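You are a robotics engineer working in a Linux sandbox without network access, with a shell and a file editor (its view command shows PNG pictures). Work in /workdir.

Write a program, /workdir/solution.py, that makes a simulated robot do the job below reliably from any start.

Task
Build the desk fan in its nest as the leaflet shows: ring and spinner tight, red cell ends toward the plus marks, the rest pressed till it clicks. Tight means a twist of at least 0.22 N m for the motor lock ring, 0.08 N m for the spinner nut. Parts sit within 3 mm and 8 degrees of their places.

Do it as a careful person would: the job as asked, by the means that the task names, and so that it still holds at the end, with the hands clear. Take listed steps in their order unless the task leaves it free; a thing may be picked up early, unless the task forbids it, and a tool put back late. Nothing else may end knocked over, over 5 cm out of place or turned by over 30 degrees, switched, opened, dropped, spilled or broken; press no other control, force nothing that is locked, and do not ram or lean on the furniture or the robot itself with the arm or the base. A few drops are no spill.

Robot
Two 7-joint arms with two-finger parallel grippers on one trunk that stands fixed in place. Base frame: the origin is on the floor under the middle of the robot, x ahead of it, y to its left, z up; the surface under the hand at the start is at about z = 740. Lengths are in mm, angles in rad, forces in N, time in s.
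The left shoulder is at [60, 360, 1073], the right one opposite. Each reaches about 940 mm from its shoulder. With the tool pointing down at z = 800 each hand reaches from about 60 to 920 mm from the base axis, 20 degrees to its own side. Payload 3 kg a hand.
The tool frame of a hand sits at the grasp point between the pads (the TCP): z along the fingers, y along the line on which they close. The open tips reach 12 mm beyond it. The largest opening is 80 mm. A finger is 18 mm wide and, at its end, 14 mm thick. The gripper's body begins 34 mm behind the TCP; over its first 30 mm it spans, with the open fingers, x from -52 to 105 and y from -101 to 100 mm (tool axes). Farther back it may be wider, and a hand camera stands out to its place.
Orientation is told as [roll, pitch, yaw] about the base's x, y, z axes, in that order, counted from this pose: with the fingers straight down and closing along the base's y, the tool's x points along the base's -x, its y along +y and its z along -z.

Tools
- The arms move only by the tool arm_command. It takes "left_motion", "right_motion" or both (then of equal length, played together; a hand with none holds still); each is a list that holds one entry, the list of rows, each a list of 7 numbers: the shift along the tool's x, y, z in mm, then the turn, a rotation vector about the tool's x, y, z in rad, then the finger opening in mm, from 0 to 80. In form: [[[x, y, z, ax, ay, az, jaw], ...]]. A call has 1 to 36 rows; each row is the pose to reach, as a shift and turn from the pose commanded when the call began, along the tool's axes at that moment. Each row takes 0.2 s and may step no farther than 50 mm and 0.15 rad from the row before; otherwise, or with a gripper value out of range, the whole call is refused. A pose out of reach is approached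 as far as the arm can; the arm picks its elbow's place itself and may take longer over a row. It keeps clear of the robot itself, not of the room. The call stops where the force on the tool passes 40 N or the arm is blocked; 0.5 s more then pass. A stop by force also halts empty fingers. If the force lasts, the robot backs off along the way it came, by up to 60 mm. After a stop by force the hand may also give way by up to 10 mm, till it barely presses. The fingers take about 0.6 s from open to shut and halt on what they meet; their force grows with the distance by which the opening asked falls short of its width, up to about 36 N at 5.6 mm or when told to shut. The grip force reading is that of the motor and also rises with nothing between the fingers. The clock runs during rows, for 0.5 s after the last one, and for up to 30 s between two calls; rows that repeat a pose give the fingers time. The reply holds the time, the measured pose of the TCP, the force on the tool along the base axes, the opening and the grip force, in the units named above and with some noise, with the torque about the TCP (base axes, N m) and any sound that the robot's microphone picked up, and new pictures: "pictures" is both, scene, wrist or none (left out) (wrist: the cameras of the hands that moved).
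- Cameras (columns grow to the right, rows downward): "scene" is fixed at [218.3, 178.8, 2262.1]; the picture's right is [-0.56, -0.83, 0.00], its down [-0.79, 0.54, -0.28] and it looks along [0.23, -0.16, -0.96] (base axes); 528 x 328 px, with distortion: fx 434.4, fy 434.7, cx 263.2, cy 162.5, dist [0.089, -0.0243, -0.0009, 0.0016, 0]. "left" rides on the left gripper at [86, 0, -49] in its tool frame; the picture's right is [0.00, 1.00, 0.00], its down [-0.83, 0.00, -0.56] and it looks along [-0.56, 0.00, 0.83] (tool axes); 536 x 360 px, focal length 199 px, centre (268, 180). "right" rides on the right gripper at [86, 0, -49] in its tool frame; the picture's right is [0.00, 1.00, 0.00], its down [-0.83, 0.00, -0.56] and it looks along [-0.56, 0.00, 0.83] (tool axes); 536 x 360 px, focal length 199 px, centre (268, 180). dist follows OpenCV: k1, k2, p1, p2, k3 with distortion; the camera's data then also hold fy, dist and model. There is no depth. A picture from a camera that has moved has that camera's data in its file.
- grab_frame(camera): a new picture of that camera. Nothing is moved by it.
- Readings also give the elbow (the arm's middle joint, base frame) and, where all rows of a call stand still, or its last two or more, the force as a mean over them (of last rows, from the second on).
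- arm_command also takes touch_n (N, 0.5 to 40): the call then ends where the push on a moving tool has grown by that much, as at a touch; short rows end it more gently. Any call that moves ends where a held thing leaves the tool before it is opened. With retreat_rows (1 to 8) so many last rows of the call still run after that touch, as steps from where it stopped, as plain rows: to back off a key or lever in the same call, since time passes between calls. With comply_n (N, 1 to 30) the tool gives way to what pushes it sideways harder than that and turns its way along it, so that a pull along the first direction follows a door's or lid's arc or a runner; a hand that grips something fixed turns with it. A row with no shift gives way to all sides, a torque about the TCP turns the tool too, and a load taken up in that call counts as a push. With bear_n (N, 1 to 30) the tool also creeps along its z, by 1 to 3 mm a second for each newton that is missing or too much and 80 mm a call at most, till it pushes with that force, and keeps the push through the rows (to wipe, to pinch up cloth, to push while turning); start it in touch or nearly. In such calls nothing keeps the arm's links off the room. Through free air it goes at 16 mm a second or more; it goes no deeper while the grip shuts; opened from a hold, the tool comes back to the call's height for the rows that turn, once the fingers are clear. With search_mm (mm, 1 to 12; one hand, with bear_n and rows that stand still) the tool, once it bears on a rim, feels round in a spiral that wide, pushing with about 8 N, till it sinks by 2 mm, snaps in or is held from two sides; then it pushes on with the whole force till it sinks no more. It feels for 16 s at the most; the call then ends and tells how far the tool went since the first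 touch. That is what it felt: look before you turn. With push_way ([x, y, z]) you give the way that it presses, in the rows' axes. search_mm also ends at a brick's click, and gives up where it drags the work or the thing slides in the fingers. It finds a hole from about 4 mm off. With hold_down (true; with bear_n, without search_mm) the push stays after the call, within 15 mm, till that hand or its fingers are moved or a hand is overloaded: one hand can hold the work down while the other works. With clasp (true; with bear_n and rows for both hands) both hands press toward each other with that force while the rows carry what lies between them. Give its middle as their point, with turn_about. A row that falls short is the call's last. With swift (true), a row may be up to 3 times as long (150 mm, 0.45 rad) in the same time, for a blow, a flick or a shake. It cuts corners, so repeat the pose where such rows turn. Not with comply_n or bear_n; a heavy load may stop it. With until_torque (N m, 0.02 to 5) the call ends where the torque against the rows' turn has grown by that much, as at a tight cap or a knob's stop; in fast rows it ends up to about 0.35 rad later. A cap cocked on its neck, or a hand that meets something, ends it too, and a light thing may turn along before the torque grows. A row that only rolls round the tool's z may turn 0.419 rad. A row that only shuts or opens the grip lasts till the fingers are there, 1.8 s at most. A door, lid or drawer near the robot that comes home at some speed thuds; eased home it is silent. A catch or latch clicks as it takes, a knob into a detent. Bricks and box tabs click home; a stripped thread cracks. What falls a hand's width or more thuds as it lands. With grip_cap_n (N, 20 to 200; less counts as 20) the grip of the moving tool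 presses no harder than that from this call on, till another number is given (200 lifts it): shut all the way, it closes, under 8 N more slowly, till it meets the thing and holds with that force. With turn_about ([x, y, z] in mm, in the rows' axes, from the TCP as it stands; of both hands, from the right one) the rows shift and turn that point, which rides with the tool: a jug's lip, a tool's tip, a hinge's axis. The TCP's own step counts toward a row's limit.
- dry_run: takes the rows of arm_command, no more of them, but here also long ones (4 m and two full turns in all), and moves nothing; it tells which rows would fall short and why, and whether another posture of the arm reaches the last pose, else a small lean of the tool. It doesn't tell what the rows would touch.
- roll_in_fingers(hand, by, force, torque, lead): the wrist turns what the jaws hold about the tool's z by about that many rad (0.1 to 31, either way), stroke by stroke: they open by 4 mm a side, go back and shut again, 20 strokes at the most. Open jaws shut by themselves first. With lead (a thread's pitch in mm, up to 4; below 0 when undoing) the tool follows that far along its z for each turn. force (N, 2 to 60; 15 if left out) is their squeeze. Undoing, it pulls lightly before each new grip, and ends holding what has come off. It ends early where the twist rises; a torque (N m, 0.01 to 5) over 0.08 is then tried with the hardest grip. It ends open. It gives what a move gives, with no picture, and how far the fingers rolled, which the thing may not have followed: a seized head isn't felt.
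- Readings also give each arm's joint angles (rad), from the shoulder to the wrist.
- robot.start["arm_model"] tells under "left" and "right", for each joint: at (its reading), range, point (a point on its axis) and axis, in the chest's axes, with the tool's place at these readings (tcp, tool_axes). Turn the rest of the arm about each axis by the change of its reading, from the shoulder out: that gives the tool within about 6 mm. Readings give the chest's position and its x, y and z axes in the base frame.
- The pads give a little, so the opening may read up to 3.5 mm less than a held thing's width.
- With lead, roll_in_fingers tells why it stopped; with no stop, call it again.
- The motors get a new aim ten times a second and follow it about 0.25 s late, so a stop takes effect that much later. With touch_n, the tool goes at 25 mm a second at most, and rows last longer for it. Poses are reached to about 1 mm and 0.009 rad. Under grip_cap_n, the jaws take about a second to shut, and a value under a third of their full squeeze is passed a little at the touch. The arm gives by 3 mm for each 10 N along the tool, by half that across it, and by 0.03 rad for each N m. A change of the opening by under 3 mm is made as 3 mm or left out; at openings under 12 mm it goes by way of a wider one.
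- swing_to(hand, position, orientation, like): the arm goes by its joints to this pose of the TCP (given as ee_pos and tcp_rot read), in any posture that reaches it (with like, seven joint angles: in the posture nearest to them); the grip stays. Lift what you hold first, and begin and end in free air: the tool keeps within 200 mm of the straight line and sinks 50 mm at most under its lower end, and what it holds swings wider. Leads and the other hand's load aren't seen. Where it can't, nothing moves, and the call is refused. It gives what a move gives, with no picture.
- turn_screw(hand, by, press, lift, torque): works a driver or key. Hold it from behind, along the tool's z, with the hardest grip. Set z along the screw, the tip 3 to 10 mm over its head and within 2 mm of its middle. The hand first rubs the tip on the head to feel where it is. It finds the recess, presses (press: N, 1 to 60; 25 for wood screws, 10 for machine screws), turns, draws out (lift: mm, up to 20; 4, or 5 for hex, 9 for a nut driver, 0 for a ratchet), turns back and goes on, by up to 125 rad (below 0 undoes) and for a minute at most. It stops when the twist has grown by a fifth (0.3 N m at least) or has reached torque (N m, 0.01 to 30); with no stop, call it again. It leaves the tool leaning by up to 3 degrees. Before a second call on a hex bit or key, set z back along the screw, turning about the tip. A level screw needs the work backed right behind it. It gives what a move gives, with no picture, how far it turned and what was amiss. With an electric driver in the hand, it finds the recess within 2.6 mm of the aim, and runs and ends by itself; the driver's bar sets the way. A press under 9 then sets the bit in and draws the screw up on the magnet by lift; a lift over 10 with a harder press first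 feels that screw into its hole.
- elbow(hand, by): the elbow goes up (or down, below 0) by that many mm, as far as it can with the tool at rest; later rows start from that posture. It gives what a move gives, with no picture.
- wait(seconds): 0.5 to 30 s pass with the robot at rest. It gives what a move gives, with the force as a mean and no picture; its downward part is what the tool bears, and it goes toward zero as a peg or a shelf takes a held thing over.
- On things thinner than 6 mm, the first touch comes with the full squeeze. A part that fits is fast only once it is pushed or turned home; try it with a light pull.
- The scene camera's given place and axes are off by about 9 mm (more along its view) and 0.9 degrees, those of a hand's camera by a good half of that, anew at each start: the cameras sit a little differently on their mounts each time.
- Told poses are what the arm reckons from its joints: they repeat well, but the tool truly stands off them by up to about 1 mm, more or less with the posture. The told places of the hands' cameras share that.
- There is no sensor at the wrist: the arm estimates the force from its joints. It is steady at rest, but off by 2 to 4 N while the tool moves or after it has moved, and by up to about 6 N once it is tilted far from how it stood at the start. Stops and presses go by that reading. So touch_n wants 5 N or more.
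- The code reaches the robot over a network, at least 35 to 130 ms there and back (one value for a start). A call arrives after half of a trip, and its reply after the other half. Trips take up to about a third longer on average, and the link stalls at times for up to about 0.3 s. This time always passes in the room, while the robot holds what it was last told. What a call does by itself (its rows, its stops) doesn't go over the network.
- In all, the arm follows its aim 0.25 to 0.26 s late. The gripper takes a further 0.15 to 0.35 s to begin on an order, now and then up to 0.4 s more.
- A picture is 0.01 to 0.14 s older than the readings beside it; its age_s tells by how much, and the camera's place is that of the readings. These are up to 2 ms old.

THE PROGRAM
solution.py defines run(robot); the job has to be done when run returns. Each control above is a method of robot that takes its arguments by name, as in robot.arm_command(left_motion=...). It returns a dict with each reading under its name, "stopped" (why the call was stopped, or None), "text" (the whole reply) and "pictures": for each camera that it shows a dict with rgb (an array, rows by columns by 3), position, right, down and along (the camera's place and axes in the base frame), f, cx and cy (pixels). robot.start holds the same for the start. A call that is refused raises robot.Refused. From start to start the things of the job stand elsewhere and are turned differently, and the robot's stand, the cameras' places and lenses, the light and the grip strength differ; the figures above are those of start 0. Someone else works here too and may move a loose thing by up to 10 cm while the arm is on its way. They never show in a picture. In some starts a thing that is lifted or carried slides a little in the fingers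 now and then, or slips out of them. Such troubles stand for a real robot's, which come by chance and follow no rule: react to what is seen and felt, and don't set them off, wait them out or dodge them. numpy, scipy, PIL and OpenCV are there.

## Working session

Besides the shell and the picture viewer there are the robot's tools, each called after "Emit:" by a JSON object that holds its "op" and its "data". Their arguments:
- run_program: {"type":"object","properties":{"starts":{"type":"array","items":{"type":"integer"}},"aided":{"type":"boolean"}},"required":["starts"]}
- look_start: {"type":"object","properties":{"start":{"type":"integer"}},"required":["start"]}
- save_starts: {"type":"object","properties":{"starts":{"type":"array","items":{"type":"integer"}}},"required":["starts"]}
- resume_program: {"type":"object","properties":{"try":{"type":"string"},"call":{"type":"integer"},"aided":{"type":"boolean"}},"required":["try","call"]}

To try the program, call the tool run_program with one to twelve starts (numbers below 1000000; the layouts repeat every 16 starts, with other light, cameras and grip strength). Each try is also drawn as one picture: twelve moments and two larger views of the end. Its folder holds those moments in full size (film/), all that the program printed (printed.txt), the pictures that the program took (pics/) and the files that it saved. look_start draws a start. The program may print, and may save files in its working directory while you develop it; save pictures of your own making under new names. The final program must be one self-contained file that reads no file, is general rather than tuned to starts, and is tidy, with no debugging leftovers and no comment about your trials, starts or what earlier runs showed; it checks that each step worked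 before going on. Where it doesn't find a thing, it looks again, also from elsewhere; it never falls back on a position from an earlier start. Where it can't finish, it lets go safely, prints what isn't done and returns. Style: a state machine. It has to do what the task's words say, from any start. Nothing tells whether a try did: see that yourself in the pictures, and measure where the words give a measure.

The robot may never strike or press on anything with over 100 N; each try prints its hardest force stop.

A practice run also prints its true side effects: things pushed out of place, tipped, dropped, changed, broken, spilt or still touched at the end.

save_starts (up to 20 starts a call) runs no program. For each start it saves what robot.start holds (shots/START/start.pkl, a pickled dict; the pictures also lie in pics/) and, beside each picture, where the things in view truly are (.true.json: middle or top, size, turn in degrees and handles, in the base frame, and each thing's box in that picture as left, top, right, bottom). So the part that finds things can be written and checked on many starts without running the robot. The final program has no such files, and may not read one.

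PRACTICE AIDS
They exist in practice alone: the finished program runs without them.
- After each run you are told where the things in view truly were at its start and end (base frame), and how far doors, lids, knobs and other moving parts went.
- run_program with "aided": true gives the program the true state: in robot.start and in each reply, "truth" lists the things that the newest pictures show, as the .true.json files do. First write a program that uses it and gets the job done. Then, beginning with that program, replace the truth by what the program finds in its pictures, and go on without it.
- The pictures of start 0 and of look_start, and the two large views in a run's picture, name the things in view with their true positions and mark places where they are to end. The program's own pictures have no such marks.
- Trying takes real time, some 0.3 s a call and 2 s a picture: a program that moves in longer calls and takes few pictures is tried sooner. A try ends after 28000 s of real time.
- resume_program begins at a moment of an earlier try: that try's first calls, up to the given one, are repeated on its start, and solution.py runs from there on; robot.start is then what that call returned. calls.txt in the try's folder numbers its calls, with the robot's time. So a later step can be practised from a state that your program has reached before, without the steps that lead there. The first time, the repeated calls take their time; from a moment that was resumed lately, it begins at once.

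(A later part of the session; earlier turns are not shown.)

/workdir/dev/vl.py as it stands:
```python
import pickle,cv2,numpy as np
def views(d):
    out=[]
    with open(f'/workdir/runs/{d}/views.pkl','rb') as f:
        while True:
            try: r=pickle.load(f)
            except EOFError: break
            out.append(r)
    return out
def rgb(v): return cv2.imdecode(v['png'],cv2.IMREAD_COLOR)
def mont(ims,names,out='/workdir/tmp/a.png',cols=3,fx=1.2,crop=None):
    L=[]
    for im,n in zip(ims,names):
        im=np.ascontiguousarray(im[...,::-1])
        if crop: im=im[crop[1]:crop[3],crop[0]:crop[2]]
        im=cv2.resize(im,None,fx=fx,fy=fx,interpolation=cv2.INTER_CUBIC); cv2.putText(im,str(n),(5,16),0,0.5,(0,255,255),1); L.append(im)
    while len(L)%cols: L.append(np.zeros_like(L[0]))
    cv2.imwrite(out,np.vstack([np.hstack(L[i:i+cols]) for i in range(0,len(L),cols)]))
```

```bash
cd /workdir && cat src/p2_arm.py src/p3_map.py src/p4_plan.py src/p8_table.py
```

```text
# ---------------------------------------------------------------------------------------------
# The arms
# ---------------------------------------------------------------------------------------------

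TOOL_DOWN = np.diag([-1.0, 1.0, -1.0])
TIP = 12.0                  # the fingertips reach so far beyond the TCP
LET_GO = 7.5                # the fingers open by so much to leave a part in its place
TRAVEL = TABLE + 150        # an empty hand passes over everything on the table at this height


def tool_at(pos, yaw, pitch=0.0):
    """A tool pose; a positive pitch raises the camera's side of the hand."""
    c, s = np.cos(pitch), np.sin(pitch)
    return Pose(np.asarray(pos, float), spin(yaw) @ np.array([[c, 0, s], [0, 1, 0], [-s, 0, c]]) @ TOOL_DOWN)


def tool_yaw(tool):
    return float(np.arctan2(-tool.rot[0, 1], tool.rot[1, 1]))


def tool_pitch(tool):
    return float(np.arctan2(tool.rot[2, 0], -tool.rot[2, 2]))


def alike(one, other, angle):
    """Whether two poses differ by less than this turn."""
    return np.trace(one.rot.T @ other.rot) > 1 + 2 * np.cos(angle)


class Link:
    """The robot and its latest reply."""

    def __init__(self, robot):
        self.robot = robot
        self.reply = robot.start
        self.clicks = 0

    def call(self, control, **arguments):
        try:
            self.reply = getattr(self.robot, control)(**arguments)
        except self.robot.Refused as refusal:
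            raise Setback(f"{control} was refused: {refusal}") from None
        heard = str(self.reply.get("heard", ""))
        self.clicks += ("snap" in heard or "click" in heard) - ("pop" in heard)
        return self.reply["stopped"] or ""


class Arm:
    def __init__(self, link, side):
        self.link, self.side = link, side
        self.sign = 1 if side == "left" else -1
        self.shoulder = np.add(link.reply["chest position"], link.reply["arm_model"][side]["point"][0])
        self.aim = self.pose    # the pose that was last commanded, as far as it is known
        self.jaw = 80.0
        self.parked = False
        self.home = link.reply[f"{side}_joint angles"]
        self.mount = Pose(np.zeros(3), np.eye(3))   # its camera's true pose, from the told one
        self.white = np.ones(3, np.float32)         # the tint in which that camera shows grey

    def reading(self, name):
        return np.array(self.link.reply[f"{self.side}_{name}"], float)

    @property
    def pose(self):
        return Pose(self.pos, Rotation.from_euler("xyz", self.reading("tcp_rot")).as_matrix() @ TOOL_DOWN)

    @property
    def pos(self):
        return self.reading("ee_pos")

    @property
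    def opening(self):
        return float(self.reading("grip_width"))

    def azimuth(self, pos):
        return np.arctan2(pos[1] - self.shoulder[1], pos[0] - self.shoulder[0])

    def easy_yaw(self, pos):
        """The tool's yaw at which the last joint stands in the middle of its range."""
        return self.azimuth(pos) - self.sign * PI / 4

    def wrist_turn(self, tool):
        return wrap(tool_yaw(tool) - self.easy_yaw(tool.pos))

    def strain(self, tool):
        """0 for an easy pose, more toward the arm's limits, infinite beyond them."""
        axis = tool.rot[:, 2]
        to_shoulder = self.shoulder - (tool.pos - 207 * axis)
        along = to_shoulder @ axis
        stretch = np.hypot(along, np.linalg.norm(to_shoulder - along * axis) - 88)
        turn = abs(self.wrist_turn(tool))
        if not 250 < stretch < 708 or turn > 2.6:
            return np.inf
        return max(0, stretch - 680) / 15 + max(0, 290 - stretch) / 20 + 2 * max(0, turn - 2.0)

    def path(self, goal, stride):
        """Poses from the aim to the goal, eased in and out, turning the way that the wrist allows."""
        start = self.aim
        turn = self.wrist_turn(goal) - self.wrist_turn(start) + self.azimuth(goal.pos) - self.azimuth(start.pos)
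        lean = Rotation.from_matrix(start.rot.T @ spin(-turn) @ goal.rot).as_rotvec()
        need = max(np.linalg.norm(goal.pos - start.pos) / stride, (abs(turn) + np.linalg.norm(lean)) / 0.14)
        count = max(1, int(np.ceil(need)))
        pace = np.ones(count) if count < 3 else np.r_[0.35, 0.7, np.ones(count - 2), 0.7, 0.35]
        return [Pose(start.pos + (goal.pos - start.pos) * share,
                     spin(turn * share) @ start.rot @ Rotation.from_rotvec(lean * share).as_matrix())
                for share in np.cumsum(pace) / pace.sum()]

    def call(self, control, **arguments):
        self.parked = False
        stopped = self.link.call(control, **arguments)
        if stopped or control != "arm_command":
            self.aim = self.pose
        if "left the tool" in stopped:
            raise Setback("the part slipped out of the fingers")
        return stopped

    def play(self, poses, look=False, **options):
        steps = [self.aim.inverse().then(pose) for pose in poses]
        rows = [[*map(float, np.r_[step.pos, Rotation.from_matrix(step.rot).as_rotvec()]), float(self.jaw)]
                for step in steps]
        if look:
            options["pictures"] = "wrist"
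        stopped = self.call("arm_command", **{f"{self.side}_motion": [rows]}, **options)
        if not stopped:
            # Friction leaves the arm a little off its aim, so a small gap is only partly believed.
            aim, pose = poses[-1], self.pose
            gap, twist = pose.pos - aim.pos, Rotation.from_matrix(aim.rot.T @ pose.rot).as_rotvec()
            trust = 1.0 if np.linalg.norm(gap) > 2 or np.linalg.norm(twist) > 0.02 else 0.3
            self.aim = Pose(aim.pos + trust * gap, aim.rot @ Rotation.from_rotvec(trust * twist).as_matrix())
        return stopped

    def move(self, goal, jaw=None, stride=45.0, look=False, touch=None):
        """Moves in a straight line; with `touch`, tells whether it ended at one."""
        if jaw is not None:
            self.jaw = min(jaw, 80.0)
        options = {"touch_n": touch} if touch else {}
        for _ in range(4):
            poses = self.path(goal, stride)
            count = min(len(poses), 20 if abs(self.wrist_turn(goal) - self.wrist_turn(self.aim)) > 1.6 else 35)
            last = count == len(poses)
            stopped = self.play(poses[:count] + poses[-1:] * (look and last), look and last, **options)
            if stopped and not touch:
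                raise Setback(f"the {self.side} hand was stopped: {stopped}")
            if stopped or last and np.linalg.norm(self.pos - goal.pos) < 6 and alike(self.pose, goal, 0.06):
                return bool(stopped)
        raise Setback(f"the {self.side} hand does not get where it should")

    def lift(self, by, stride=25.0):
        self.move(self.aim.raised(by), stride=stride)

    def rise(self, z, stride=45.0):
        if self.aim.pos[2] < z - 1:
            self.lift(z - self.aim.pos[2], stride)

    def travel(self, goal, jaw=None, look=False):
        """Takes the empty hand to a pose by way of free air."""
        if apart(goal.pos, self.pos) > 90 or not alike(self.aim, goal, 0.32):
            self.rise(TRAVEL)
            if goal.pos[2] < TRAVEL - 5:
                self.move(goal.raised(TRAVEL - goal.pos[2]), jaw)
        self.move(goal, jaw, look=look)

    def grip(self, jaw):
        self.jaw = min(jaw, 80.0)
        self.play([self.aim] * 3)

    def bear(self, force, rows, look=False):
        """Pushes straight down with this force."""
        way = [float(v) for v in -UP @ self.aim.rot]
        self.play([self.aim] * rows, look, bear_n=force, push_way=way)
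        self.aim = self.aim.raised(self.pos[2] - self.aim.pos[2])

    def withdraw(self):
        """Lets go, rises to free air and takes an easy posture there."""
        if not self.parked:
            self.grip(self.opening + LET_GO)
            self.lift(max(0, TRAVEL - self.aim.pos[2]) / 2)
            self.park()
            self.call("swing_to", hand=self.side, position=self.pos.tolist(), orientation=[0, 0, 0], like=self.home)
            self.parked = True

    def park(self):
        if not self.parked:
            self.rise(TRAVEL + 40)
            self.move(tool_at([400, 560 * self.sign, TABLE + 310], 0.0), jaw=80)
            self.parked = True


# ---------------------------------------------------------------------------------------------
# The map's grid
# ---------------------------------------------------------------------------------------------

CELL_SIZE = 2.5
MAP_CORNER = np.array([150.0, -800.0])
MAP_SHAPE = (400, 680)


def cells(points):
    index = np.rint((np.asarray(points)[..., :2] - MAP_CORNER) / CELL_SIZE).astype(int)
    return np.clip(index, 0, np.array(MAP_SHAPE) - 1)


def cell_point(index):
    return np.insert(np.asarray(index) * CELL_SIZE + MAP_CORNER, 2, TABLE, axis=-1)


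GRID = cell_point(np.moveaxis(np.indices(MAP_SHAPE), 0, -1))


# ---------------------------------------------------------------------------------------------
# Room for the hand
# ---------------------------------------------------------------------------------------------

HAND_BODY = np.vstack([
    lattice(np.linspace(-19, 19, 5), np.linspace(-100, 100, 21), -35),
    lattice((-23, 23), np.linspace(-103, 103, 21), (-42, -75)),
    lattice((-53, -42, -31), np.linspace(-20, 20, 5), -47),
    lattice(np.linspace(30, 104, 9), np.linspace(-18, 18, 5), -44),
    lattice(114, (-18, 0, 18), -68),
    lathe((55, -110), (55, -200))[::2], lathe((94, -122))])
FINGER = np.vstack([lattice((-9, -3, 3, 9), (0, 7, 14), TIP), lattice((-9, 0, 9), (15,), -4),
                    lattice((-10, 0, 10), (20,), -14), lattice((-11, 0, 11), (26,), -25)])


def finger_points(jaw):
    finger = FINGER + [0, jaw / 2, 0]
    return np.vstack([finger, finger * [1, -1, 1]])


def post(radius, tall, x=0.0, y=0.0):
    return (x, y, 0, 0, radius, tall)


def slab(x0, x1, half_width, tall, y=0.0):
    return ((x0 + x1) / 2, y, (x1 - x0) / 2, half_width, 0, tall)


DOME = ((74.5, 8), (72, 14), (69, 18), (64, 22), (56, 26), (47, 30), (35, 33), (21.5, 40), (4, 46))


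def bulk(kind):
    """A part as upright blocks: x, y, half length, half width, rounding, height."""
    if kind is GUARD:
        return [*(post(*ring) for ring in DOME), *(post(10, 4, x, y) for x, y in CORNERS)]
    if kind is MOTOR:
        return [slab(-14, 14, 17, 25), post(5, 58)]
    if kind is BOARD:
        return [slab(-21, 21, 16, 12), post(3, 32)]
    if kind.half[0] == kind.half[1]:
        return [post(kind.half[0], kind.tall)]
    return [slab(-kind.half[0], kind.half[0], kind.half[1], kind.tall)]


def fan_bulk(done):
    """The nest and the fan, as far as the steps `done` have built it."""
    blocks = [slab(-165, 70, 115, 6), slab(FOOT - 24, FOOT + 24, 100, 16), slab(FOOT - 12, FOOT + 12, 12, 26, -88),
              slab(FOOT - 12, FOOT + 12, 12, 26, 88), slab(FOOT + 25, 0, 19, 40), post(74.5, 46),
              *(slab(-158, -90, 10, 15, y) for y in (-72, 72)), slab(FOOT - 10, FOOT + 10, 110, 15),
              *(post(10, 46, x, y) for x, y in CORNERS), *(post(3.5, 59, x, y) for x, y in CORNERS)]
    for step in done:
        if step.kind is GUARD:
            blocks += [(*block[:5], block[5] + step.seat) for block in bulk(GUARD)]
        elif step.kind is CELL:
            blocks.append(slab(FOOT - 9, FOOT + 9, 32.5, step.seat + CELL.tall, step.place[1]))
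        elif step.kind is COVER:
            blocks.append(slab(FOOT - 24, FOOT + 24, 100, step.seat + COVER.tall))
        else:
            radius = 3 if step.kind in (MOTOR, BOARD) else step.kind.half[0]
            blocks.append(post(radius, step.seat + step.kind.tall, *step.place))
    return blocks


class Clutter:
    """Things that are no part of the kit, as layers: their tops, and each cell's distance from them."""

    def __init__(self, heights=np.zeros(MAP_SHAPE)):
        levels = (0, 14, 30, 45, 60, 78, 98, 118, 145, 175, 205, 240, 270)
        layers = [(top, heights > floor) for floor, top in zip(levels, levels[1:]) if (heights > floor).any()]
        self.tops = [top for top, _ in layers]
        self.gaps = np.zeros((*MAP_SHAPE, len(layers)), np.float32)
        for index, (_, layer) in enumerate(layers):
            self.gaps[..., index] = ndimage.distance_transform_edt(~layer) * CELL_SIZE


class Terrain:
    """What stands on the table."""

    def __init__(self, clutter, fan, done, parts):
        self.clutter = clutter
        rows = []
        for pose, blocks in [(fan, fan_bulk(done))] + [(part.pose, bulk(part.kind)) for part in parts]:
            for x, y, *shape in blocks:
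                rows.append([*pose.point([x, y, 0])[:2], np.cos(pose.yaw), np.sin(pose.yaw), *shape])
        self.blocks = np.array(rows)
        self.tops = np.r_[self.blocks[:, 7], clutter.tops]

    def gaps(self, points):
        """The level distance from each point to each thing."""
        x, y, cos, sin, length, width, rounding, _ = self.blocks.T
        dx, dy = points[:, :1] - x, points[:, 1:2] - y
        beyond = np.hypot(np.maximum(abs(dx * cos + dy * sin) - length, 0), np.maximum(abs(dy * cos - dx * sin) - width, 0))
        return np.hstack([np.maximum(beyond - rounding, 0), self.clutter.gaps[tuple(cells(points).T)]])

    def clearance(self, points):
        over = np.maximum(points[:, 2:] - TABLE - self.tops, 0)
        return float(np.hypot(self.gaps(points), over).min())

    def crowding(self, tool, jaw=None):
        """0 for a hand with room round it, more for a tight spot, infinite if it would touch."""
        points = tool.point(HAND_BODY)
        body = min(self.clearance(points), points[:, 2].min() - TABLE)
        fingers = np.inf if jaw is None else self.clearance(tool.point(finger_points(jaw)))
        if body < 2 or fingers < 1.5:
            return np.inf
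        return 5 * max(0, 1 - body / 14) ** 2 + 4 * max(0, 1 - fingers / 7) ** 2

    def highest(self, start, end, radius):
        """The top of whatever lies within `radius` of a line."""
        near = self.gaps(np.linspace(start, end, 60)).min(axis=0) < radius
        return float(self.tops[near].max(initial=0))


# ---------------------------------------------------------------------------------------------
# Choosing grips
# ---------------------------------------------------------------------------------------------

@dataclass
class Plan:
    """How a hand takes a part, and where it puts it: in its place, or down for another grip."""
    arm: Arm
    part: Part
    grip: Grip
    tool: Pose
    jaw: float
    cost: float
    goal: Pose = None
    final: bool = True

    def moved_to(self, pose):
        """The tool's pose with the part at this one."""
        squared = self.part.pose.turned(self.grip.skew * UP, self.tool.pos)
        return pose.then(squared.inverse().then(self.tool))


PITCHES = (0.0, -0.13, 0.13, -0.24, 0.26, 0.45, 0.65)
TURNS = wrap(np.arange(24) * PI / 12)


def effort(arm, tool):
    """The strain of coming down to a pose."""
    return arm.strain(tool) + arm.strain(tool.raised(50))


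def picks(arms, part, terrain, pitches=PITCHES, fitting=False):
    """The ways in which a part can be taken, easiest first."""
    found = []
    for grip in part.kind.grips:
        if fitting and not grip.fits:
            continue
        yaws = part.pose.yaw + (TURNS if grip.flats is None else grip.flats + grip.skew + np.array([0, PI]))
        span = grip.width + 25 * abs(grip.skew)
        for pitch in pitches:
            lift = grip.tip + TIP * np.cos(pitch) + 9 * abs(np.sin(pitch))
            for yaw, along in ((yaw, along) for yaw in yaws for along in grip.along):
                tool = tool_at(part.pose.pos + lift * UP + along * heading(yaw - grip.skew), yaw, pitch)
                efforts = [effort(arm, tool) for arm in arms]
                if min(efforts) == np.inf:
                    continue
                jaw = min(80.0, span + 16)
                crowding = terrain.crowding(tool, jaw)
                if crowding > 0:
                    crowding, jaw = min((crowding, jaw), (terrain.crowding(tool, span + 8) + 0.5, span + 8))
                cost = crowding + grip.cost + 8 * abs(pitch) + abs(along) / 60
                found += [Plan(arm, part, grip, tool, jaw, cost + extra)
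                          for arm, extra in zip(arms, efforts) if cost + extra < np.inf]
    return sorted(found, key=lambda plan: plan.cost)


def place_of(step, fan, turn=0.0):
    return fan.then(Pose(np.array([*step.place, step.seat]), spin(step.turn + turn)))


def stance_cost(plan, step, tool, terrain):
    """How well a tool pose suits a step."""
    cost = effort(plan.arm, tool) + (1.0 if step.thread else 0.2) * abs(plan.arm.wrist_turn(tool))
    if cost == np.inf:
        return cost
    if step.place == (0, 0):
        return cost + terrain.crowding(tool)
    return cost + 0.5 * terrain.crowding(tool.raised(6 if step.lean else 0), plan.grip.width + LET_GO)


def fitting_plan(arms, part, step, fans, terrain):
    """The easiest way to take the part straight to its place, or None."""
    kind, best, stances = part.kind, None, {}
    turns = np.arange(0, 2 * PI - 0.01, kind.symmetry) if kind.symmetry else TURNS
    for pick in picks(arms, part, terrain, PITCHES[:1 if step.thread else 5], fitting=True):
        if best and pick.cost > best.cost:
            break
        arm, fan = pick.arm, fans[pick.arm]
        for turn in turns:
            goal = place_of(step, fan, turn)
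            goal = goal.turned(-step.lean * fan.rot[:, 1], goal.pos + kind.tall / 2 * UP)
            end = pick.moved_to(goal)
            key = (arm, *np.round(end.rot[:, 0], 2), *np.round(end.pos / 3))
            if key not in stances:
                stances[key] = stance_cost(pick, step, end, terrain)
            cost = pick.cost + stances[key] + 0.15 * abs(arm.wrist_turn(end) - arm.wrist_turn(pick.tool))
            if cost < (best.cost if best else np.inf):
                best = replace(pick, goal=goal, cost=cost)
    return best


def free_spots(arms, part, terrain, table):
    """Places on the table with room for the part and the hand, best first."""
    spots = cell_point(np.argwhere(table[::8, ::8]) * 8)
    room = terrain.gaps(spots).min(axis=1) - part.kind.radius
    ranked = []
    for spot, spare in zip(spots[room > 15], room[room > 15]):
        strain = min(arm.strain(tool_at(spot + 20 * UP, arm.azimuth(spot))) for arm in arms)
        if strain < np.inf:
            ranked.append((strain + apart(spot, part.pose.pos) / 400 + max(0, 90 - spare) / 30, spot))
    return sorted(ranked, key=lambda entry: entry[0])


def relay_plan(arms, part, step, fans, terrain, table):
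    """A way to move the part to a free spot from where it can be taken to its place, or None."""
    kind = part.kind
    options = picks(arms, part, terrain)
    options = [pick for arm in arms for pick in [pick for pick in options if pick.arm is arm][:6]]
    places = {arm: place_of(step, fans[arm]).pos + 25 * UP for arm in arms}
    fitters = [arm for arm in arms if arm.strain(tool_at(places[arm], arm.azimuth(places[arm]))) < 2] or arms
    best, tried = None, 0
    for spot_cost, spot in free_spots(fitters, part, terrain, table):
        if not options or tried == 30 or best and (tried >= 4 or spot_cost > best.cost):
            break
        ways = []
        for pick, turn in ((pick, turn) for pick in options for turn in TURNS[::2]):
            goal = Pose(spot, spin(part.pose.yaw + turn))
            end = pick.moved_to(goal)
            cost = pick.cost + spot_cost + effort(pick.arm, end) + 0.15 * abs(turn)
            if cost < np.inf:
                cost += terrain.crowding(end, min(80.0, pick.grip.width + 16))
                ways.append(replace(pick, goal=goal, cost=cost, final=False))
        onward = {}
        for way in sorted(ways, key=lambda way: way.cost):
            if way.cost >= (best.cost if best else np.inf):
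                break
            key = round(way.goal.yaw, 2) if kind.symmetry else 0
            if key not in onward:
                onward[key] = fitting_plan(fitters, Part(kind, way.goal), step, fans, terrain)
                if onward[key] and way.cost + onward[key].cost < (best.cost if best else np.inf):
                    best = replace(way, cost=way.cost + onward[key].cost)
        tried += bool(onward)
    return best


def best_plan(arms, part, step, fans, terrain, table):
    """The part goes straight to its place, unless it is much easier by way of a free spot."""
    plan = fitting_plan(arms, part, step, fans, terrain)
    if plan is None or plan.cost > 7:
        relay = relay_plan(arms, part, step, fans, terrain, table)
        if relay and (plan is None or relay.cost + 4 < plan.cost):
            return relay
    return plan


def pressing_pose(arm, spot, yaws, terrain):
    """The easiest pose in which the fingertips, or their lower edge, lie on a spot."""
    tools = []
    for yaw, pitch in product(yaws, PITCHES[:5]):
        rot = tool_at(spot, yaw, pitch).rot
        tools.append(Pose(spot - rot @ [-8 * np.sign(pitch), 0, TIP], rot))
    return min(tools, key=lambda tool: effort(arm, tool) + terrain.crowding(tool) + 12 * abs(tool_pitch(tool))
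               + 0.2 * abs(arm.wrist_turn(tool) - arm.wrist_turn(arm.aim)))


# ---------------------------------------------------------------------------------------------
# The table
# ---------------------------------------------------------------------------------------------

FLAT_THING, CARTON, LEAFLET, LEAFLET_SLOPE = 14.0, 118.0, 270.0, 1.45


def bare_cells(views):
    """The map's cells in which some picture shows the table's own top."""
    bare = np.zeros(MAP_SHAPE, bool)
    for view in views:
        pixels = view.project(GRID)
        bare |= (sample(view.mask((GREEN,)), pixels) > 0.5) & view.shows(pixels)
    return bare


def table_top(bare):
    """The rectangle round the largest bare stretch."""
    labels, count = ndimage.label(ndimage.binary_opening(bare, iterations=3))
    if not count:
        raise Setback("the table is not to be seen")
    largest = np.argwhere(labels == 1 + np.bincount(labels.ravel())[1:].argmax())
    corners = cv2.boxPoints(cv2.minAreaRect(largest[:, ::-1].astype(np.int32)))
    return cv2.fillConvexPoly(np.zeros(MAP_SHAPE, np.uint8), corners.astype(np.int32), 1) > 0


def large_things(views, unknown):
    """The height of each cell under the things at the table's back: a brown carton and the leaning leaflet."""
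    labels, _ = ndimage.label(ndimage.binary_opening(unknown, iterations=7))
    large = (labels > 0) & (np.bincount(labels.ravel())[labels] * CELL_SIZE ** 2 > 12000)
    large = ndimage.maximum_filter(ndimage.binary_dilation(large, iterations=7, mask=unknown), 5)
    brown = blur(overhead(views, lambda view: view.mask((GOLD, ORANGE)), GRID) * large, 8) > 0.15
    ramp = np.minimum(5 + LEAFLET_SLOPE * CELL_SIZE * np.cumsum(large, axis=0), LEAFLET)
    return large * np.where(brown, CARTON, ramp)


def map_table(views, fan, done, kinds):
    """The loose parts, the clutter, and the cells on which a part may be set down."""
    def clear_of(parts, margin):
        gaps = Terrain(Clutter(), fan, done, parts).gaps(GRID[::2, ::2].reshape(-1, 3)).min(axis=1)
        return (gaps > margin).reshape(GRID[::2, ::2].shape[:2]).repeat(2, axis=0).repeat(2, axis=1)

    bare = bare_cells(views)
    top = table_top(bare)
    inner = ndimage.binary_erosion(top, iterations=3)
    parts = find_parts(views, [kind for kind in kinds if kind.radius > 55], GRID, inner & clear_of([], 2))
    heights = large_things(views, inner & ~bare & clear_of(parts, 15))
    parts += find_parts(views, [kind for kind in kinds if kind.radius <= 55], GRID,
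                        inner & clear_of(parts, 2) & (heights == 0))
    flat = ndimage.binary_opening(inner & ~bare & clear_of(parts, 12), iterations=4)
    return parts, Clutter(np.maximum(heights, FLAT_THING * flat)), ndimage.binary_erosion(top, iterations=16)
```

```bash
cd /workdir && cat src/p9_job.py; cat dev/trace.py; cat dev/off.py; cat tmp/t_ev.py
```

```text
# ---------------------------------------------------------------------------------------------
# The job
# ---------------------------------------------------------------------------------------------

class State(Enum):
    LOCATE = auto()         # find the fan's body
    CALIBRATE = auto()      # find how each hand's camera sits, from the body's marks
    SURVEY = auto()         # map the table
    CHOOSE = auto()         # plan the next part's grip
    MEASURE = auto()        # see where the body now stands in its nest
    APPROACH = auto()       # see the part from close by
    PICK = auto()
    CARRY = auto()
    SET_DOWN = auto()       # put it on the table, for another grip
    INSERT = auto()
    SCREW = auto()
    PRESS = auto()          # press it home and feel that it is there
    TAKE_OUT = auto()       # bring a part that has stuck back to the table
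    RECOVER = auto()
    FINISH = auto()


OVERVIEW = 290.0            # the hand passes over the leaflet at this height
MOST_SETBACKS = 6           # in one step
CALIBRATION_LOOKS = (       # wrist turn, pitch, distance beyond the foot's middle, height
    (0.0, 0.0, 70, 150), (0.0, 0.0, -20, 75), (1.1, 0.0, 20, 110), (2.2, 0.0, -10, 75), (2.2, 0.0, 60, 140),
    (-1.1, 0.0, 20, 110), (-2.2, 0.0, 60, 140), (-2.2, 0.0, -10, 75))
PROBES = (np.zeros(3), *(reach * heading(2 * PI * (index + reach) / count)
                         for reach, count in ((1.2, 6), (2.3, 10)) for index in range(count)))


class Job:
    def __init__(self, robot):
        self.link = Link(robot)
        self.arms = [Arm(self.link, side) for side in ("left", "right")]
        self.fans = {}          # the body's pose, as each arm reckons it
        self.calibrated = False
        self.parts, self.clutter, self.table = [], Clutter(), None
        self.done = []
        self.plan = None
        self.hold = None        # the held part's pose in the tool's frame
        self.measurer = None    # the arm that has seen the body since it was last touched
        self.dropped = set()    # the names of parts that may have fallen over
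        self.doubted = []       # places where a close look did not bear out the survey
        self.surveys = self.setbacks = 0

    @property
    def step(self):
        return STEPS[len(self.done)]

    @property
    def fan(self):
        return self.fans[self.arms[0]]

    def run(self):
        state = State.LOCATE
        while state is not State.FINISH:
            try:
                state = getattr(self, state.name.lower())()
            except Setback as setback:
                print(f"{self.step.kind.name}: {setback}")
                self.setbacks += 1
                state = State.RECOVER if self.setbacks <= MOST_SETBACKS + 2 else State.FINISH
        self.finish()

    # Looking

    def use(self, arm):
        for other in self.arms:
            if other is not arm:
                other.park()
        return arm

    def terrain(self, without=None):
        return Terrain(self.clutter, self.fan, self.done, [part for part in self.parts if part is not without])

    def kinds(self, names):
        return [kind for kind in KINDS if kind.name in names and (not kind.fallen or kind.name in self.dropped)]

    def look(self, arm, target, yaw, pitch, ahead, height):
        """A picture, if one can be had, with the TCP `height` over the target and up to `ahead` beyond it."""
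        terrain = self.terrain()
        for beyond in np.arange(ahead, -120, -10):
            tool = tool_at(target + beyond * heading(yaw) + height * UP, yaw, pitch)
            if arm.strain(tool) + terrain.crowding(tool, 80) < 4:
                arm.travel(tool, 80, look=True)
                return [View(arm)]
        return []

    def locate(self):
        for arm, (x, y) in product(self.arms, ((540, 80), (640, 240), (450, -60))):
            self.use(arm).move(tool_at([x, y * arm.sign, TABLE + OVERVIEW], 0.0, 0.3), jaw=80, look=True)
            fan = find_fan(View(arm))
            if fan:
                self.fans = dict.fromkeys(self.arms, fan)
                return State.CALIBRATE
        raise Setback("the fan's body is nowhere to be seen")

    def calibrate(self):
        for arm in self.arms:
            self.use(arm)
            fan, views = self.fan, []
            foot = fan.point([FOOT, 0, 0])
            for turn, *stance in CALIBRATION_LOOKS:
                views += self.look(arm, foot, arm.easy_yaw(foot) + turn, *stance)
            views += self.look(arm, fan.pos, fan.yaw, 0.45, 30, 120)
            for marks, within in ((PLUS_MARKS, 20), (MARKS, 4), (MARKS, 2)):
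                fan = measure_marks(views, fan, marks, within, calibrate=True)
                if fan is None:
                    raise Setback(f"the {arm.side} camera does not show the body's marks")
            self.fans[arm], arm.white = fan, white_of(views, fan)
        self.calibrated = True
        return State.SURVEY

    def survey(self):
        shift = 60 * min(self.surveys, 1) * heading(2.4 * self.surveys)
        self.surveys += 1
        views = []
        for arm in sorted(self.arms, key=lambda arm: arm.parked):
            self.use(arm).rise(TABLE + OVERVIEW - 70)
            for x, y in ((-200, 120), (0, 120), (0, 400), (-200, 400)):
                views += self.look(arm, self.fan.pos + shift + [x, y * arm.sign, 0], 0.0, 0.3, 0, OVERVIEW)
        names = {step.kind.name for step in STEPS[len(self.done):]} | {HOLDER.name}
        self.parts, self.clutter, self.table = map_table(views, self.fan, self.done, self.kinds(names))
        return State.CHOOSE

    def measure(self):
        """The body has some play in its nest, so it is seen afresh, from the yaw of the step."""
        plan = self.plan
        arm, fan = plan.arm, self.fans[plan.arm]
        foot, yaw = fan.point([FOOT, 0, 0]), tool_yaw(plan.moved_to(plan.goal))
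        filled = [step.place[1] for step in self.done if step.kind is CELL]
        marks = [mark for mark in PLUS_MARKS + MINUS_MARKS if all(abs(mark.point[1] - y) > 33 for y in filled)]
        if marks:
            seen = (measure_marks(self.look(arm, foot, yaw, 0.0, 20, 120), fan, marks, 3)
                    or measure_marks(self.look(arm, foot, arm.easy_yaw(foot), 0.0, 60, 140), fan, marks, 12))
        else:
            seen = measure_by_part(self.look(arm, foot, yaw, 0.0, 65, 85), fan, self.done[-1])
        if seen is None:
            raise Setback("the fan's body is not where it was")
        shift = seen.then(fan.inverse())
        self.fans = {other: shift.then(pose) for other, pose in self.fans.items()}
        plan.goal, self.measurer = shift.then(plan.goal), arm
        return State.APPROACH

    def approach(self):
        plan = self.plan
        arm, part = plan.arm, plan.part
        was, kind = part.pose, part.kind
        height = max(kind.tall + 32, self.terrain().highest(was.pos, was.pos, 60) + 25)
        views = self.look(arm, was.pos, tool_yaw(plan.tool), tool_pitch(plan.tool), 60, height + 10)
        arm.travel(plan.tool.raised(TABLE + height - plan.tool.pos[2]), 80, look=True)
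        found = inspect(views + [View(arm)], self.kinds({kind.name}), was.pos)
        if found is None:
            self.doubted.append(was.pos)
            raise Setback("it is not where it was seen")
        turn = wrap(found.pose.yaw - was.yaw, kind.symmetry) if kind.symmetry else 0.0
        if found.kind is not kind or abs(turn) > 0.2:
            part.kind, part.pose = found.kind, found.pose
            return State.CHOOSE
        pose = Pose(found.pose.pos, spin(turn) @ was.rot)
        plan.tool, part.pose = pose.then(was.inverse().then(plan.tool)), pose
        return State.PICK if self.terrain(without=part).crowding(plan.tool, plan.jaw) < np.inf else State.CHOOSE

    # Planning

    def choose(self):
        step = self.step
        parts = [part for part in self.parts if part.kind.name == step.kind.name]
        if not parts:
            raise Setback("it is nowhere to be seen")
        parts.sort(key=lambda part: (any(apart(part.pose.pos, spot) < 8 for spot in self.doubted), -part.evidence))
        wanted = sum(other.kind is step.kind for other in STEPS[len(self.done):])
        place = self.fan.point([*step.place, 0])
        for part in sorted(parts[:wanted], key=lambda part: apart(part.pose.pos, place)):
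            self.plan = best_plan(self.arms, part, step, self.fans, self.terrain(without=part), self.table)
            if self.plan:
                arm = self.use(self.plan.arm)
                return State.MEASURE if self.plan.final and arm is not self.measurer else State.APPROACH
        raise Setback("no hand can take it")

    # Handling

    def pick(self):
        plan = self.plan
        arm, part, grip = plan.arm, plan.part, plan.grip
        arm.move(plan.tool.raised(part.kind.tall - grip.tip + 6), plan.jaw, stride=20)
        for above in (5, 0):
            if arm.move(plan.tool.raised(above), stride=5, touch=12):
                raise Setback("the fingers met something on their way down")
        arm.grip(0)
        if abs(arm.opening + 1 - grip.width) > 2.5:
            raise Setback(f"the fingers shut to {arm.opening:.0f} mm, not on the part")
        # The pads have drawn the part to their middle, and squared it if it has flat sides.
        tool = arm.pose
        along = heading(tool_yaw(tool))
        turn = 0 if grip.flats is None else wrap(tool_yaw(tool) - part.pose.yaw - grip.flats, PI)
        pose = part.pose.turned(turn * UP, tool.pos)
        part.pose = Pose(at_height(tool.pos + along * (along @ (pose.pos - tool.pos)), pose.pos[2]), pose.rot)
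        self.hold = tool.inverse().then(part.pose)
        return State.CARRY

    def lower(self, height, **how):
        """Brings the held part this far over its goal."""
        return self.plan.arm.move(self.plan.goal.raised(height).then(self.hold.inverse()), **how)

    def height(self):
        """How far the held part is over its goal."""
        return self.plan.arm.pose.point(self.hold.pos)[2] - self.plan.goal.pos[2]

    def held_pose(self):
        """The held part's pose, as the latest picture shows it."""
        arm = self.plan.arm
        pose = swung(View(arm), self.plan.part.kind, arm.pose.then(self.hold))
        if pose is None:
            raise Setback("it has slid in the fingers")
        return pose

    def carry(self):
        plan = self.plan
        arm, part = plan.arm, plan.part
        start = arm.pose.point(self.hold.pos)
        terrain = self.terrain(without=part)
        hand = arm.pose.point(HAND_BODY)[:, 2].min() - start[2]
        clear = max(terrain.highest(start, plan.goal.pos, part.kind.radius + 25) + 12,
                    terrain.highest(start, plan.goal.pos, 125) + 18 - hand, start[2] - TABLE + 15)
        arm.lift(TABLE + clear - start[2], stride=20)
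        self.lower(TABLE + clear - plan.goal.pos[2], stride=35)
        return State.INSERT if plan.final else State.SET_DOWN

    def let_go(self, wider):
        arm = self.plan.arm
        arm.grip(self.plan.grip.width + wider)
        self.hold = None
        arm.lift(30, stride=12)

    def set_down(self):
        self.lower(14, stride=15)
        self.lower(-3, stride=2.5, touch=6)
        self.let_go(min(16, self.plan.jaw - self.plan.grip.width))
        self.plan.part.pose = self.plan.goal
        return State.CHOOSE

    def insert(self):
        """Lowers the part into its place; where it rests on the rim, it is lifted and tried a little aside."""
        plan, step = self.plan, self.step
        arm, place, rim = plan.arm, plan.goal, step.rim - step.seat
        self.link.clicks, self.measurer = 0, None
        self.lower(rim + 16, stride=15, look=step.swings)
        if step.swings:
            self.hold = arm.pose.inverse().then(self.held_pose())
        for offset in PROBES:
            plan.goal = Pose(place.pos + offset, place.rot)
            if self.lower(rim + 3, stride=4, touch=9):
                raise Setback("it meets something above its place")
            if not step.thread:
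                self.lower(7 if step.kind is CELL else 0, stride=2.5, touch=7)
            arm.bear(min(step.push, 8), rows=10 if step.thread else 6, look=step.swings)
            if step.swings and self.held_pose().pos[2] - place.pos[2] > rim - 5:
                raise Setback("it rests on the shaft")
            if self.height() > rim + 1.5:
                raise Setback("it meets something above its place")
            if self.height() < rim - 1.3 and step.thread:
                return State.SCREW
            if self.height() < rim - 1.3 and step.push > 8:
                arm.bear(step.push, rows=8)
            if self.height() < rim - 2.5 or self.link.clicks > 0:
                home = self.height() < 1.5
                self.let_go(LET_GO)
                return self.accomplish() if home and self.link.clicks > 0 else State.PRESS
            self.lower(rim + 3, stride=5)
        raise Setback("it does not go into its place")

    def screw(self):
        plan = self.plan
        arm = plan.arm
        lead, torque, squeeze = self.step.thread
        centre = plan.goal.then(self.hold.inverse())
        self.hold = None
        stops = 0
        for _ in range(10):
            stopped = arm.call("roll_in_fingers", hand=arm.side, by=3 * PI, force=squeeze, torque=torque, lead=lead)
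            arm.jaw = plan.grip.width + 13
            if stopped and "twist" not in stopped:
                raise Setback(stopped)
            stops += bool(stopped)
            if stops == 2:
                arm.lift(30, stride=12)
                return State.PRESS
            arm.move(centre.raised(arm.pos[2] - centre.pos[2]))
        raise Setback("it does not get tight")

    def press(self):
        """The fingertips feel for the part's top, and press harder while it is too high or has not clicked."""
        plan, step = self.plan, self.step
        arm, fan = plan.arm, self.fans[plan.arm]
        terrain = self.terrain(without=plan.part)
        for side in (1, -1, 1):
            spot = fan.point([step.place[0], step.place[1] + side * step.beside, step.seat + step.kind.tall])
            tool = pressing_pose(arm, spot, (tool_yaw(arm.aim), fan.yaw), terrain)
            arm.travel(tool.raised(step.rim - step.seat + 8 if step.straddle else 22), jaw=step.straddle)
            arm.move(tool.raised(9), stride=7, touch=9)
            for force, rows in ((8, 10), (step.press, 8)):
                arm.bear(force, rows)
                high = arm.pos[2] - tool.pos[2]
                home = abs(high) < 2.2 and (self.link.clicks > 0 or not step.click)
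                if home or not -2.2 < high < step.rim - step.seat - 1.5:
                    break
            arm.lift(30, stride=12)
            if home:
                return self.accomplish()
            if high <= -2.2:
                raise Setback("it is not in its place")
        if high >= 2.2:
            plan.goal = plan.goal.raised(3 if step.swings else high)
            return State.TAKE_OUT
        print(f"{step.kind.name}: pressed home, but no click was heard")
        return self.accomplish()

    def accomplish(self):
        self.parts.remove(self.plan.part)
        self.done.append(self.step)
        self.plan, self.setbacks = None, 0
        return State.FINISH if len(self.done) == len(STEPS) else State.CHOOSE

    # Setbacks and the end

    def take_out(self):
        plan, step = self.plan, self.step
        arm, part = plan.arm, plan.part
        print(f"{step.kind.name}: it has stuck, and is taken out again")
        self.setbacks += 1
        if self.setbacks > MOST_SETBACKS:
            return State.FINISH
        plan.tool, plan.goal, part.pose = plan.moved_to(plan.goal), part.pose, plan.goal
        plan.jaw, plan.final = plan.grip.width + LET_GO, False
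        arm.travel(plan.tool.raised(40), plan.jaw)
        return State.PICK

    def recover(self):
        plan = self.plan
        if self.hold is not None and plan.arm.opening > plan.grip.width - 4:
            plan.goal, plan.final = plan.part.pose, False
            self.carry()
            self.set_down()
        elif self.hold is not None:
            self.dropped.add(plan.part.kind.name)
        self.hold = self.plan = None
        for arm in self.arms:
            arm.withdraw()
        if self.setbacks > MOST_SETBACKS:
            return State.FINISH
        return State.SURVEY if self.calibrated else State.LOCATE

    def finish(self):
        for arm in self.arms:
            try:
                if self.hold is not None and arm is self.plan.arm:
                    arm.bear(5, rows=24)
                arm.withdraw()
                arm.park()
            except Setback as setback:
                print(setback)
        missing = [step.kind.name for step in STEPS[len(self.done):]]
        print("Not done: " + ", ".join(missing) if missing else "The fan is built.")


def run(robot):
    Job(robot).run()


import sys, time, traceback, pickle
_call=Link.call
def call(self,control,**a):
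    try: return _call(self,control,**a)
    finally:
        r=self.reply; h=a.get('hand') or ('left' if 'left_motion' in a else 'right')
        o={k:v for k,v in a.items() if not k.endswith('_motion') and k not in('hand','push_way','like','position','orientation')}
        n=len(a[h+'_motion'][0]) if h+'_motion' in a else 0
        extra=[l for l in r['text'].split('\n') if not l.startswith(('left_','right_','chest','clock','stops so','truth')) and 'joints allow' not in l and 'picture' not in l]
        JOB.ncall+=1
        with open('trace.txt','a') as f:
            print(f"{JOB.ncall} {JOB.tag()} {h[0]} t={r['clock']} n={n} {o or ''} p={r[h+'_ee_pos']} r={r[h+'_tcp_rot']} F={r[h+'_ft_force']} Tz={r[h+'_torque'][2]} w={r[h+'_grip_width']} q3={r[h+'_joint angles'][2]}"
                  +(f" H={JOB.height():.1f}" if JOB.hold is not None and JOB.plan else ''),' | '.join(extra)[:400],file=f)
Link.call=call
_vinit=View.__init__
def vinit(s,arm):
    _vinit(s,arm); r=arm.link.reply
    rec={k:v for k,v in r.items() if k not in('pictures','text')}; pic=dict(r['pictures'][arm.side]); rgb=pic.pop('rgb')
    rec.update(pic=pic,hand=arm.side,tag=JOB.tag(),png=cv2.imencode('.png',rgb)[1],hold=None if JOB.hold is None else (JOB.hold.pos,JOB.hold.rot),ndone=len(JOB.done),ncall=JOB.ncall,
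               fan=(JOB.fans[arm].pos,JOB.fans[arm].rot) if JOB.fans else None,part=JOB.plan and (JOB.plan.part.pose.pos,JOB.plan.part.pose.rot))
    with open('views.pkl','ab') as f: pickle.dump(rec,f)
View.__init__=vinit
_pp=pressing_pose
def pressing_pose(*a):
    t=_pp(*a); JOB.note('press at',np.round(t.pos,1),f'yaw {tool_yaw(t):.2f} pitch {tool_pitch(t):.2f}'); return t
MOST_SETBACKS=2
class DevJob(Job):
    ncall=0; state='start'
    def tag(s): return f"{s.state}:{s.step.kind.name.replace(' ','_') if len(s.done)<len(STEPS) else 'end'}"
    def note(s,*a):
        with open('trace.txt','a') as f: print('#',*a,file=f)
def _wrapstate(name):
    f=getattr(Job,name)
    def g(s):
        s.state=name; t=time.process_time()
        try: r=f(s)
        except Setback as e: s.note('SETBACK',name,e); raise
        if name=='choose' and r is not State.FINISH:
            p=s.plan; s.note('plan',p.arm.side,'final' if p.final else 'RELAY',np.round(p.tool.pos),p.grip.width,p.jaw,f'yaw {tool_yaw(p.tool):.2f} pitch {tool_pitch(p.tool):.2f} ->',np.round(p.goal.pos),f'yaw {tool_yaw(p.moved_to(p.goal)):.2f} cost {p.cost:.1f} cpu {time.process_time()-t:.1f}')
        if name=='calibrate':
            cal={}
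            for a in s.arms:
                cal[a.side]=(a.mount.pos,a.mount.rot); cal['fan'+a.side]=(s.fans[a].pos,s.fans[a].rot); cal['white'+a.side]=a.white
                s.note('cal',a.side,np.round(s.fans[a].pos,2),round(s.fans[a].yaw,4),np.round(a.mount.pos,1))
            pickle.dump(cal,open('cal.pkl','wb'))
        if name=='measure': a=s.plan.arm; s.note('fan',a.side,np.round(s.fans[a].pos[:2],2),round(s.fans[a].yaw,4),'goal',np.round(s.plan.goal.pos[:2],2))
        if name=='survey': s.note('survey',[(p.kind.name[-6:],p.kind.fallen,*map(int,p.pose.pos[:2]),round(p.evidence,2)) for p in s.parts],f'cpu {time.process_time()-t:.1f}')
        return r
    setattr(DevJob,name,g)
for st in State: _wrapstate(st.name.lower())
def run(robot):
    global JOB
    JOB=DevJob(robot)
    try: JOB.run()
    except Exception: print(traceback.format_exc()[-900:])
    print('clock',JOB.link.reply['clock'],'calls',JOB.ncall)
"""offline harness"""
import sys,glob,os,pickle,time; sys.path.insert(0,'/workdir/dev')
from vl import views as _views, rgb as _rgb, mont
import types
def load(*files):
    m=types.ModuleType('S'); sys.modules['S']=m
    exec(compile(''.join(open('/workdir/src/'+f+'.py').read() for f in files),'S','exec'),m.__dict__); return m
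S=load(*[os.path.basename(f)[:-3] for f in sorted(glob.glob('/workdir/src/p*.py')) if 'job' not in f])
np=S.np; cv2=S.cv2
class FakeLink: pass
def arms_for(d):
    l=FakeLink(); l.reply=pickle.load(open('/workdir/shots/0/start.pkl','rb'))
    A={h:S.Arm(l,h) for h in('left','right')}
    f=f'/workdir/runs/{d}/cal.pkl'; cal=pickle.load(open(f,'rb')) if os.path.exists(f) else {}
    for h,a in A.items(): a.mount=S.Pose(*cal[h]) if h in cal else S.Pose(np.zeros(3),np.eye(3))
    for h,a in A.items(): a.white=cal.get('white'+h,np.ones(3,np.float32))
    return A
def mk(rec,A):
    a=A[rec['hand']]; a.link.reply=dict(rec,pictures={rec['hand']:dict(rec['pic'],rgb=_rgb(rec))})
    v=S.View(a); v.tag=rec['tag']; v.truth=rec.get('truth',[]); v.rec=rec; return v
def run_views(d,pick=lambda i,r:True):
    A=arms_for(d); return A,[mk(r,A) for i,r in enumerate(_views(d)) if pick(i,r)]
RUNS=[os.path.basename(os.path.dirname(f)) for f in sorted(glob.glob('/workdir/runs/*/views.pkl'))]

PAL=dict(MINT=(180,255,200),BLACK=(0,0,0),GREEN=(0,90,0),TEAL=(0,255,230),SKY=(130,190,255),BLUE=(0,0,255),PINK=(255,140,200),RED=(255,0,0),ORANGE=(255,140,0),GOLD=(255,255,0),DARK=(70,70,70),PALE=(255,255,255))
def labels(v):
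    im=np.zeros(v.rgb.shape,np.uint8); im[:]=(120,0,120)
    for c in S.Colour: im[v.mask((c,))>0]=PAL[c.name]
    im[v.open==0]//=2
    return im
def true_pose(t):
    R=S.spin(np.radians(t['yaw'])); z=t['foot_top_z'][0]
    return S.Pose(np.array([t['centre'][0],t['centre'][1],740. if abs(z-740)<1.5 else z])-(R@[3.5,0.3,0] if 'propeller' in t['name'] else 0),R)
KIND={k.name:k for k in S.KINDS if not k.fallen}
def overlay(v,kind,pose,half=None,size=330):
    p=pose.point([0,0,kind.tall/2]); c=v.project(p); half=half or max(max(kind.half)*1.35,kind.tall*0.6)+3
    s=half*199/max(v.camera.local(p)[2],30); k=size/2/s
    im=cv2.warpAffine(v.rgb.astype(np.uint8),np.array([[1/k,0,c[0]-s],[0,1/k,c[1]-s]]),(size,size),flags=cv2.INTER_CUBIC|cv2.WARP_INVERSE_MAP)
    im=(255*(im/255.)**0.75).astype(np.uint8)
    for patch in kind.looks:
        _,px,n=S.outline(v,patch,pose)
        for q in px: cv2.circle(im,tuple(np.rint((q-c+s)*k*8).astype(int)),8,(255,255,0) if patch.colours else (255,0,0),-1,cv2.LINE_AA,3)
    return im
import sys; sys.path.insert(0,'dev')
from off import *
R=[]
for d in RUNS:
    A,V=run_views(d,lambda i,r:r['tag'].startswith(('approach',)))
    for i,v in enumerate(V):
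        name=v.tag.split(':')[1].replace('_',' '); k=KIND[name]
        ts=[t for t in v.truth if t['name']==name and t['tilt']<3 and t['foot_top_z'][0]<742]
        if not ts or i==0 or V[i-1].tag!=v.tag: continue
        t=min(ts,key=lambda t:S.apart(t['centre'],v.tool.pos)); tp=true_pose(t)
        if S.apart(tp.pos,v.tool.pos)>(8 if name!='foot cover' else 75) or v.rec['ncall']-V[i-1].rec['ncall']>2 if 'ncall' in v.rec else S.apart(tp.pos,v.tool.pos)>8: continue
        vs=V[i-1:i+1]
        p=S.inspect(vs,[k],tp.pos+[2,-1,0]); 
        if p is None: p=S.examine(vs,k,tp.pos)
        R.append((name,p.evidence,d,S.likeness(vs,k,p.pose),[overlay(w,k,p.pose,size=200) for w in vs],[cv2.resize(cv2.getRectSubPix(labels(w),(70,70),tuple(map(float,w.project(p.pose.pos+[0,0,7])))),(200,200),interpolation=0) for w in vs],p.pose.pos-tp.pos))
ims=[];names=[]
for n in KIND:
    r=sorted([x for x in R if x[0]==n],key=lambda x:x[1])
    if r: print(f'{n:16}',len(r),np.round([x[1] for x in r[:6]],2),'med',round(r[len(r)//2][1],2),np.round(r[0][3][:3],2),'maxerr',np.round(max(np.hypot(*x[6][:2]) for x in r),1))
for x in sorted(R,key=lambda x:x[1])[:12]:
    ims+=x[4]+x[5]; names+=[x[2][4:],f'{x[1]:.2f}','','']
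mont(ims,names,cols=8,fx=0.8)
```

```bash
cd /workdir && time python3 tmp/t_ev.py; ls runs | tail -40
```

```text
fan motor        25 [0.86 1.07 1.08 1.09 1.09 1.11] med 1.16 [0.64 0.72] maxerr 2.5
motor lock ring  28 [1.   1.03 1.04 1.05 1.13 1.14] med 1.26 [0.5 1.  nan] maxerr 2.2
fan propeller    24 [1.17 1.17 1.17 1.18 1.18 1.18] med 1.19 [0.67 1.   1.  ] maxerr 2.4
spinner nut      24 [0.29 0.29 0.34 0.36 0.42 0.44] med 0.51 [0.54  nan] maxerr 2.0
front guard      22 [4.27 4.28 4.58 4.76 4.77 4.8 ] med 4.89 [0.63 0.6  0.48] maxerr 1.5
retaining cap    59 [0.21 0.23 0.31 0.39 0.51 0.51] med 0.61 [0.46 1.    nan] maxerr 2.1
centre cap       17 [1.32 1.41 1.41 1.44 1.46 1.49] med 1.49 [0.86 1.   0.96] maxerr 1.7
battery cell     28 [0.71 0.74 0.79 0.79 0.82 0.83] med 1.12 [0.76 0.45] maxerr 2.5
speed board      20 [0.98 1.48 1.52 1.6  1.62 1.65] med 1.96 [0.9  0.44 0.39] maxerr 2.6
foot cover       12 [1.44 1.49 1.5  1.5  1.5  1.5 ] med 1.5 [0.94 1.  ] maxerr 1.5
speed knob       16 [0.46 0.58 0.61 0.68 0.7  0.71] med 0.72 [0.71  nan] maxerr 1.8
002_start1
003_start9
004_start9
005_start9
006_start9
007_start9
008_start9
009_start25
009_start9
010_start41
010_start57
010_start9
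011_start2
011_start8
012_start0
012_start1
012_start11
012_start3
012_start5
012_start8
013_start10
013_start12
013_start13
013_start14
013_start15
013_start2
013_start4
013_start6
013_start7
013_start9
014_start14
014_start7
015_start11
015_start14
015_start5
015_start7
real	1m11.214s
user	1m8.255s
sys	0m1.187s
```

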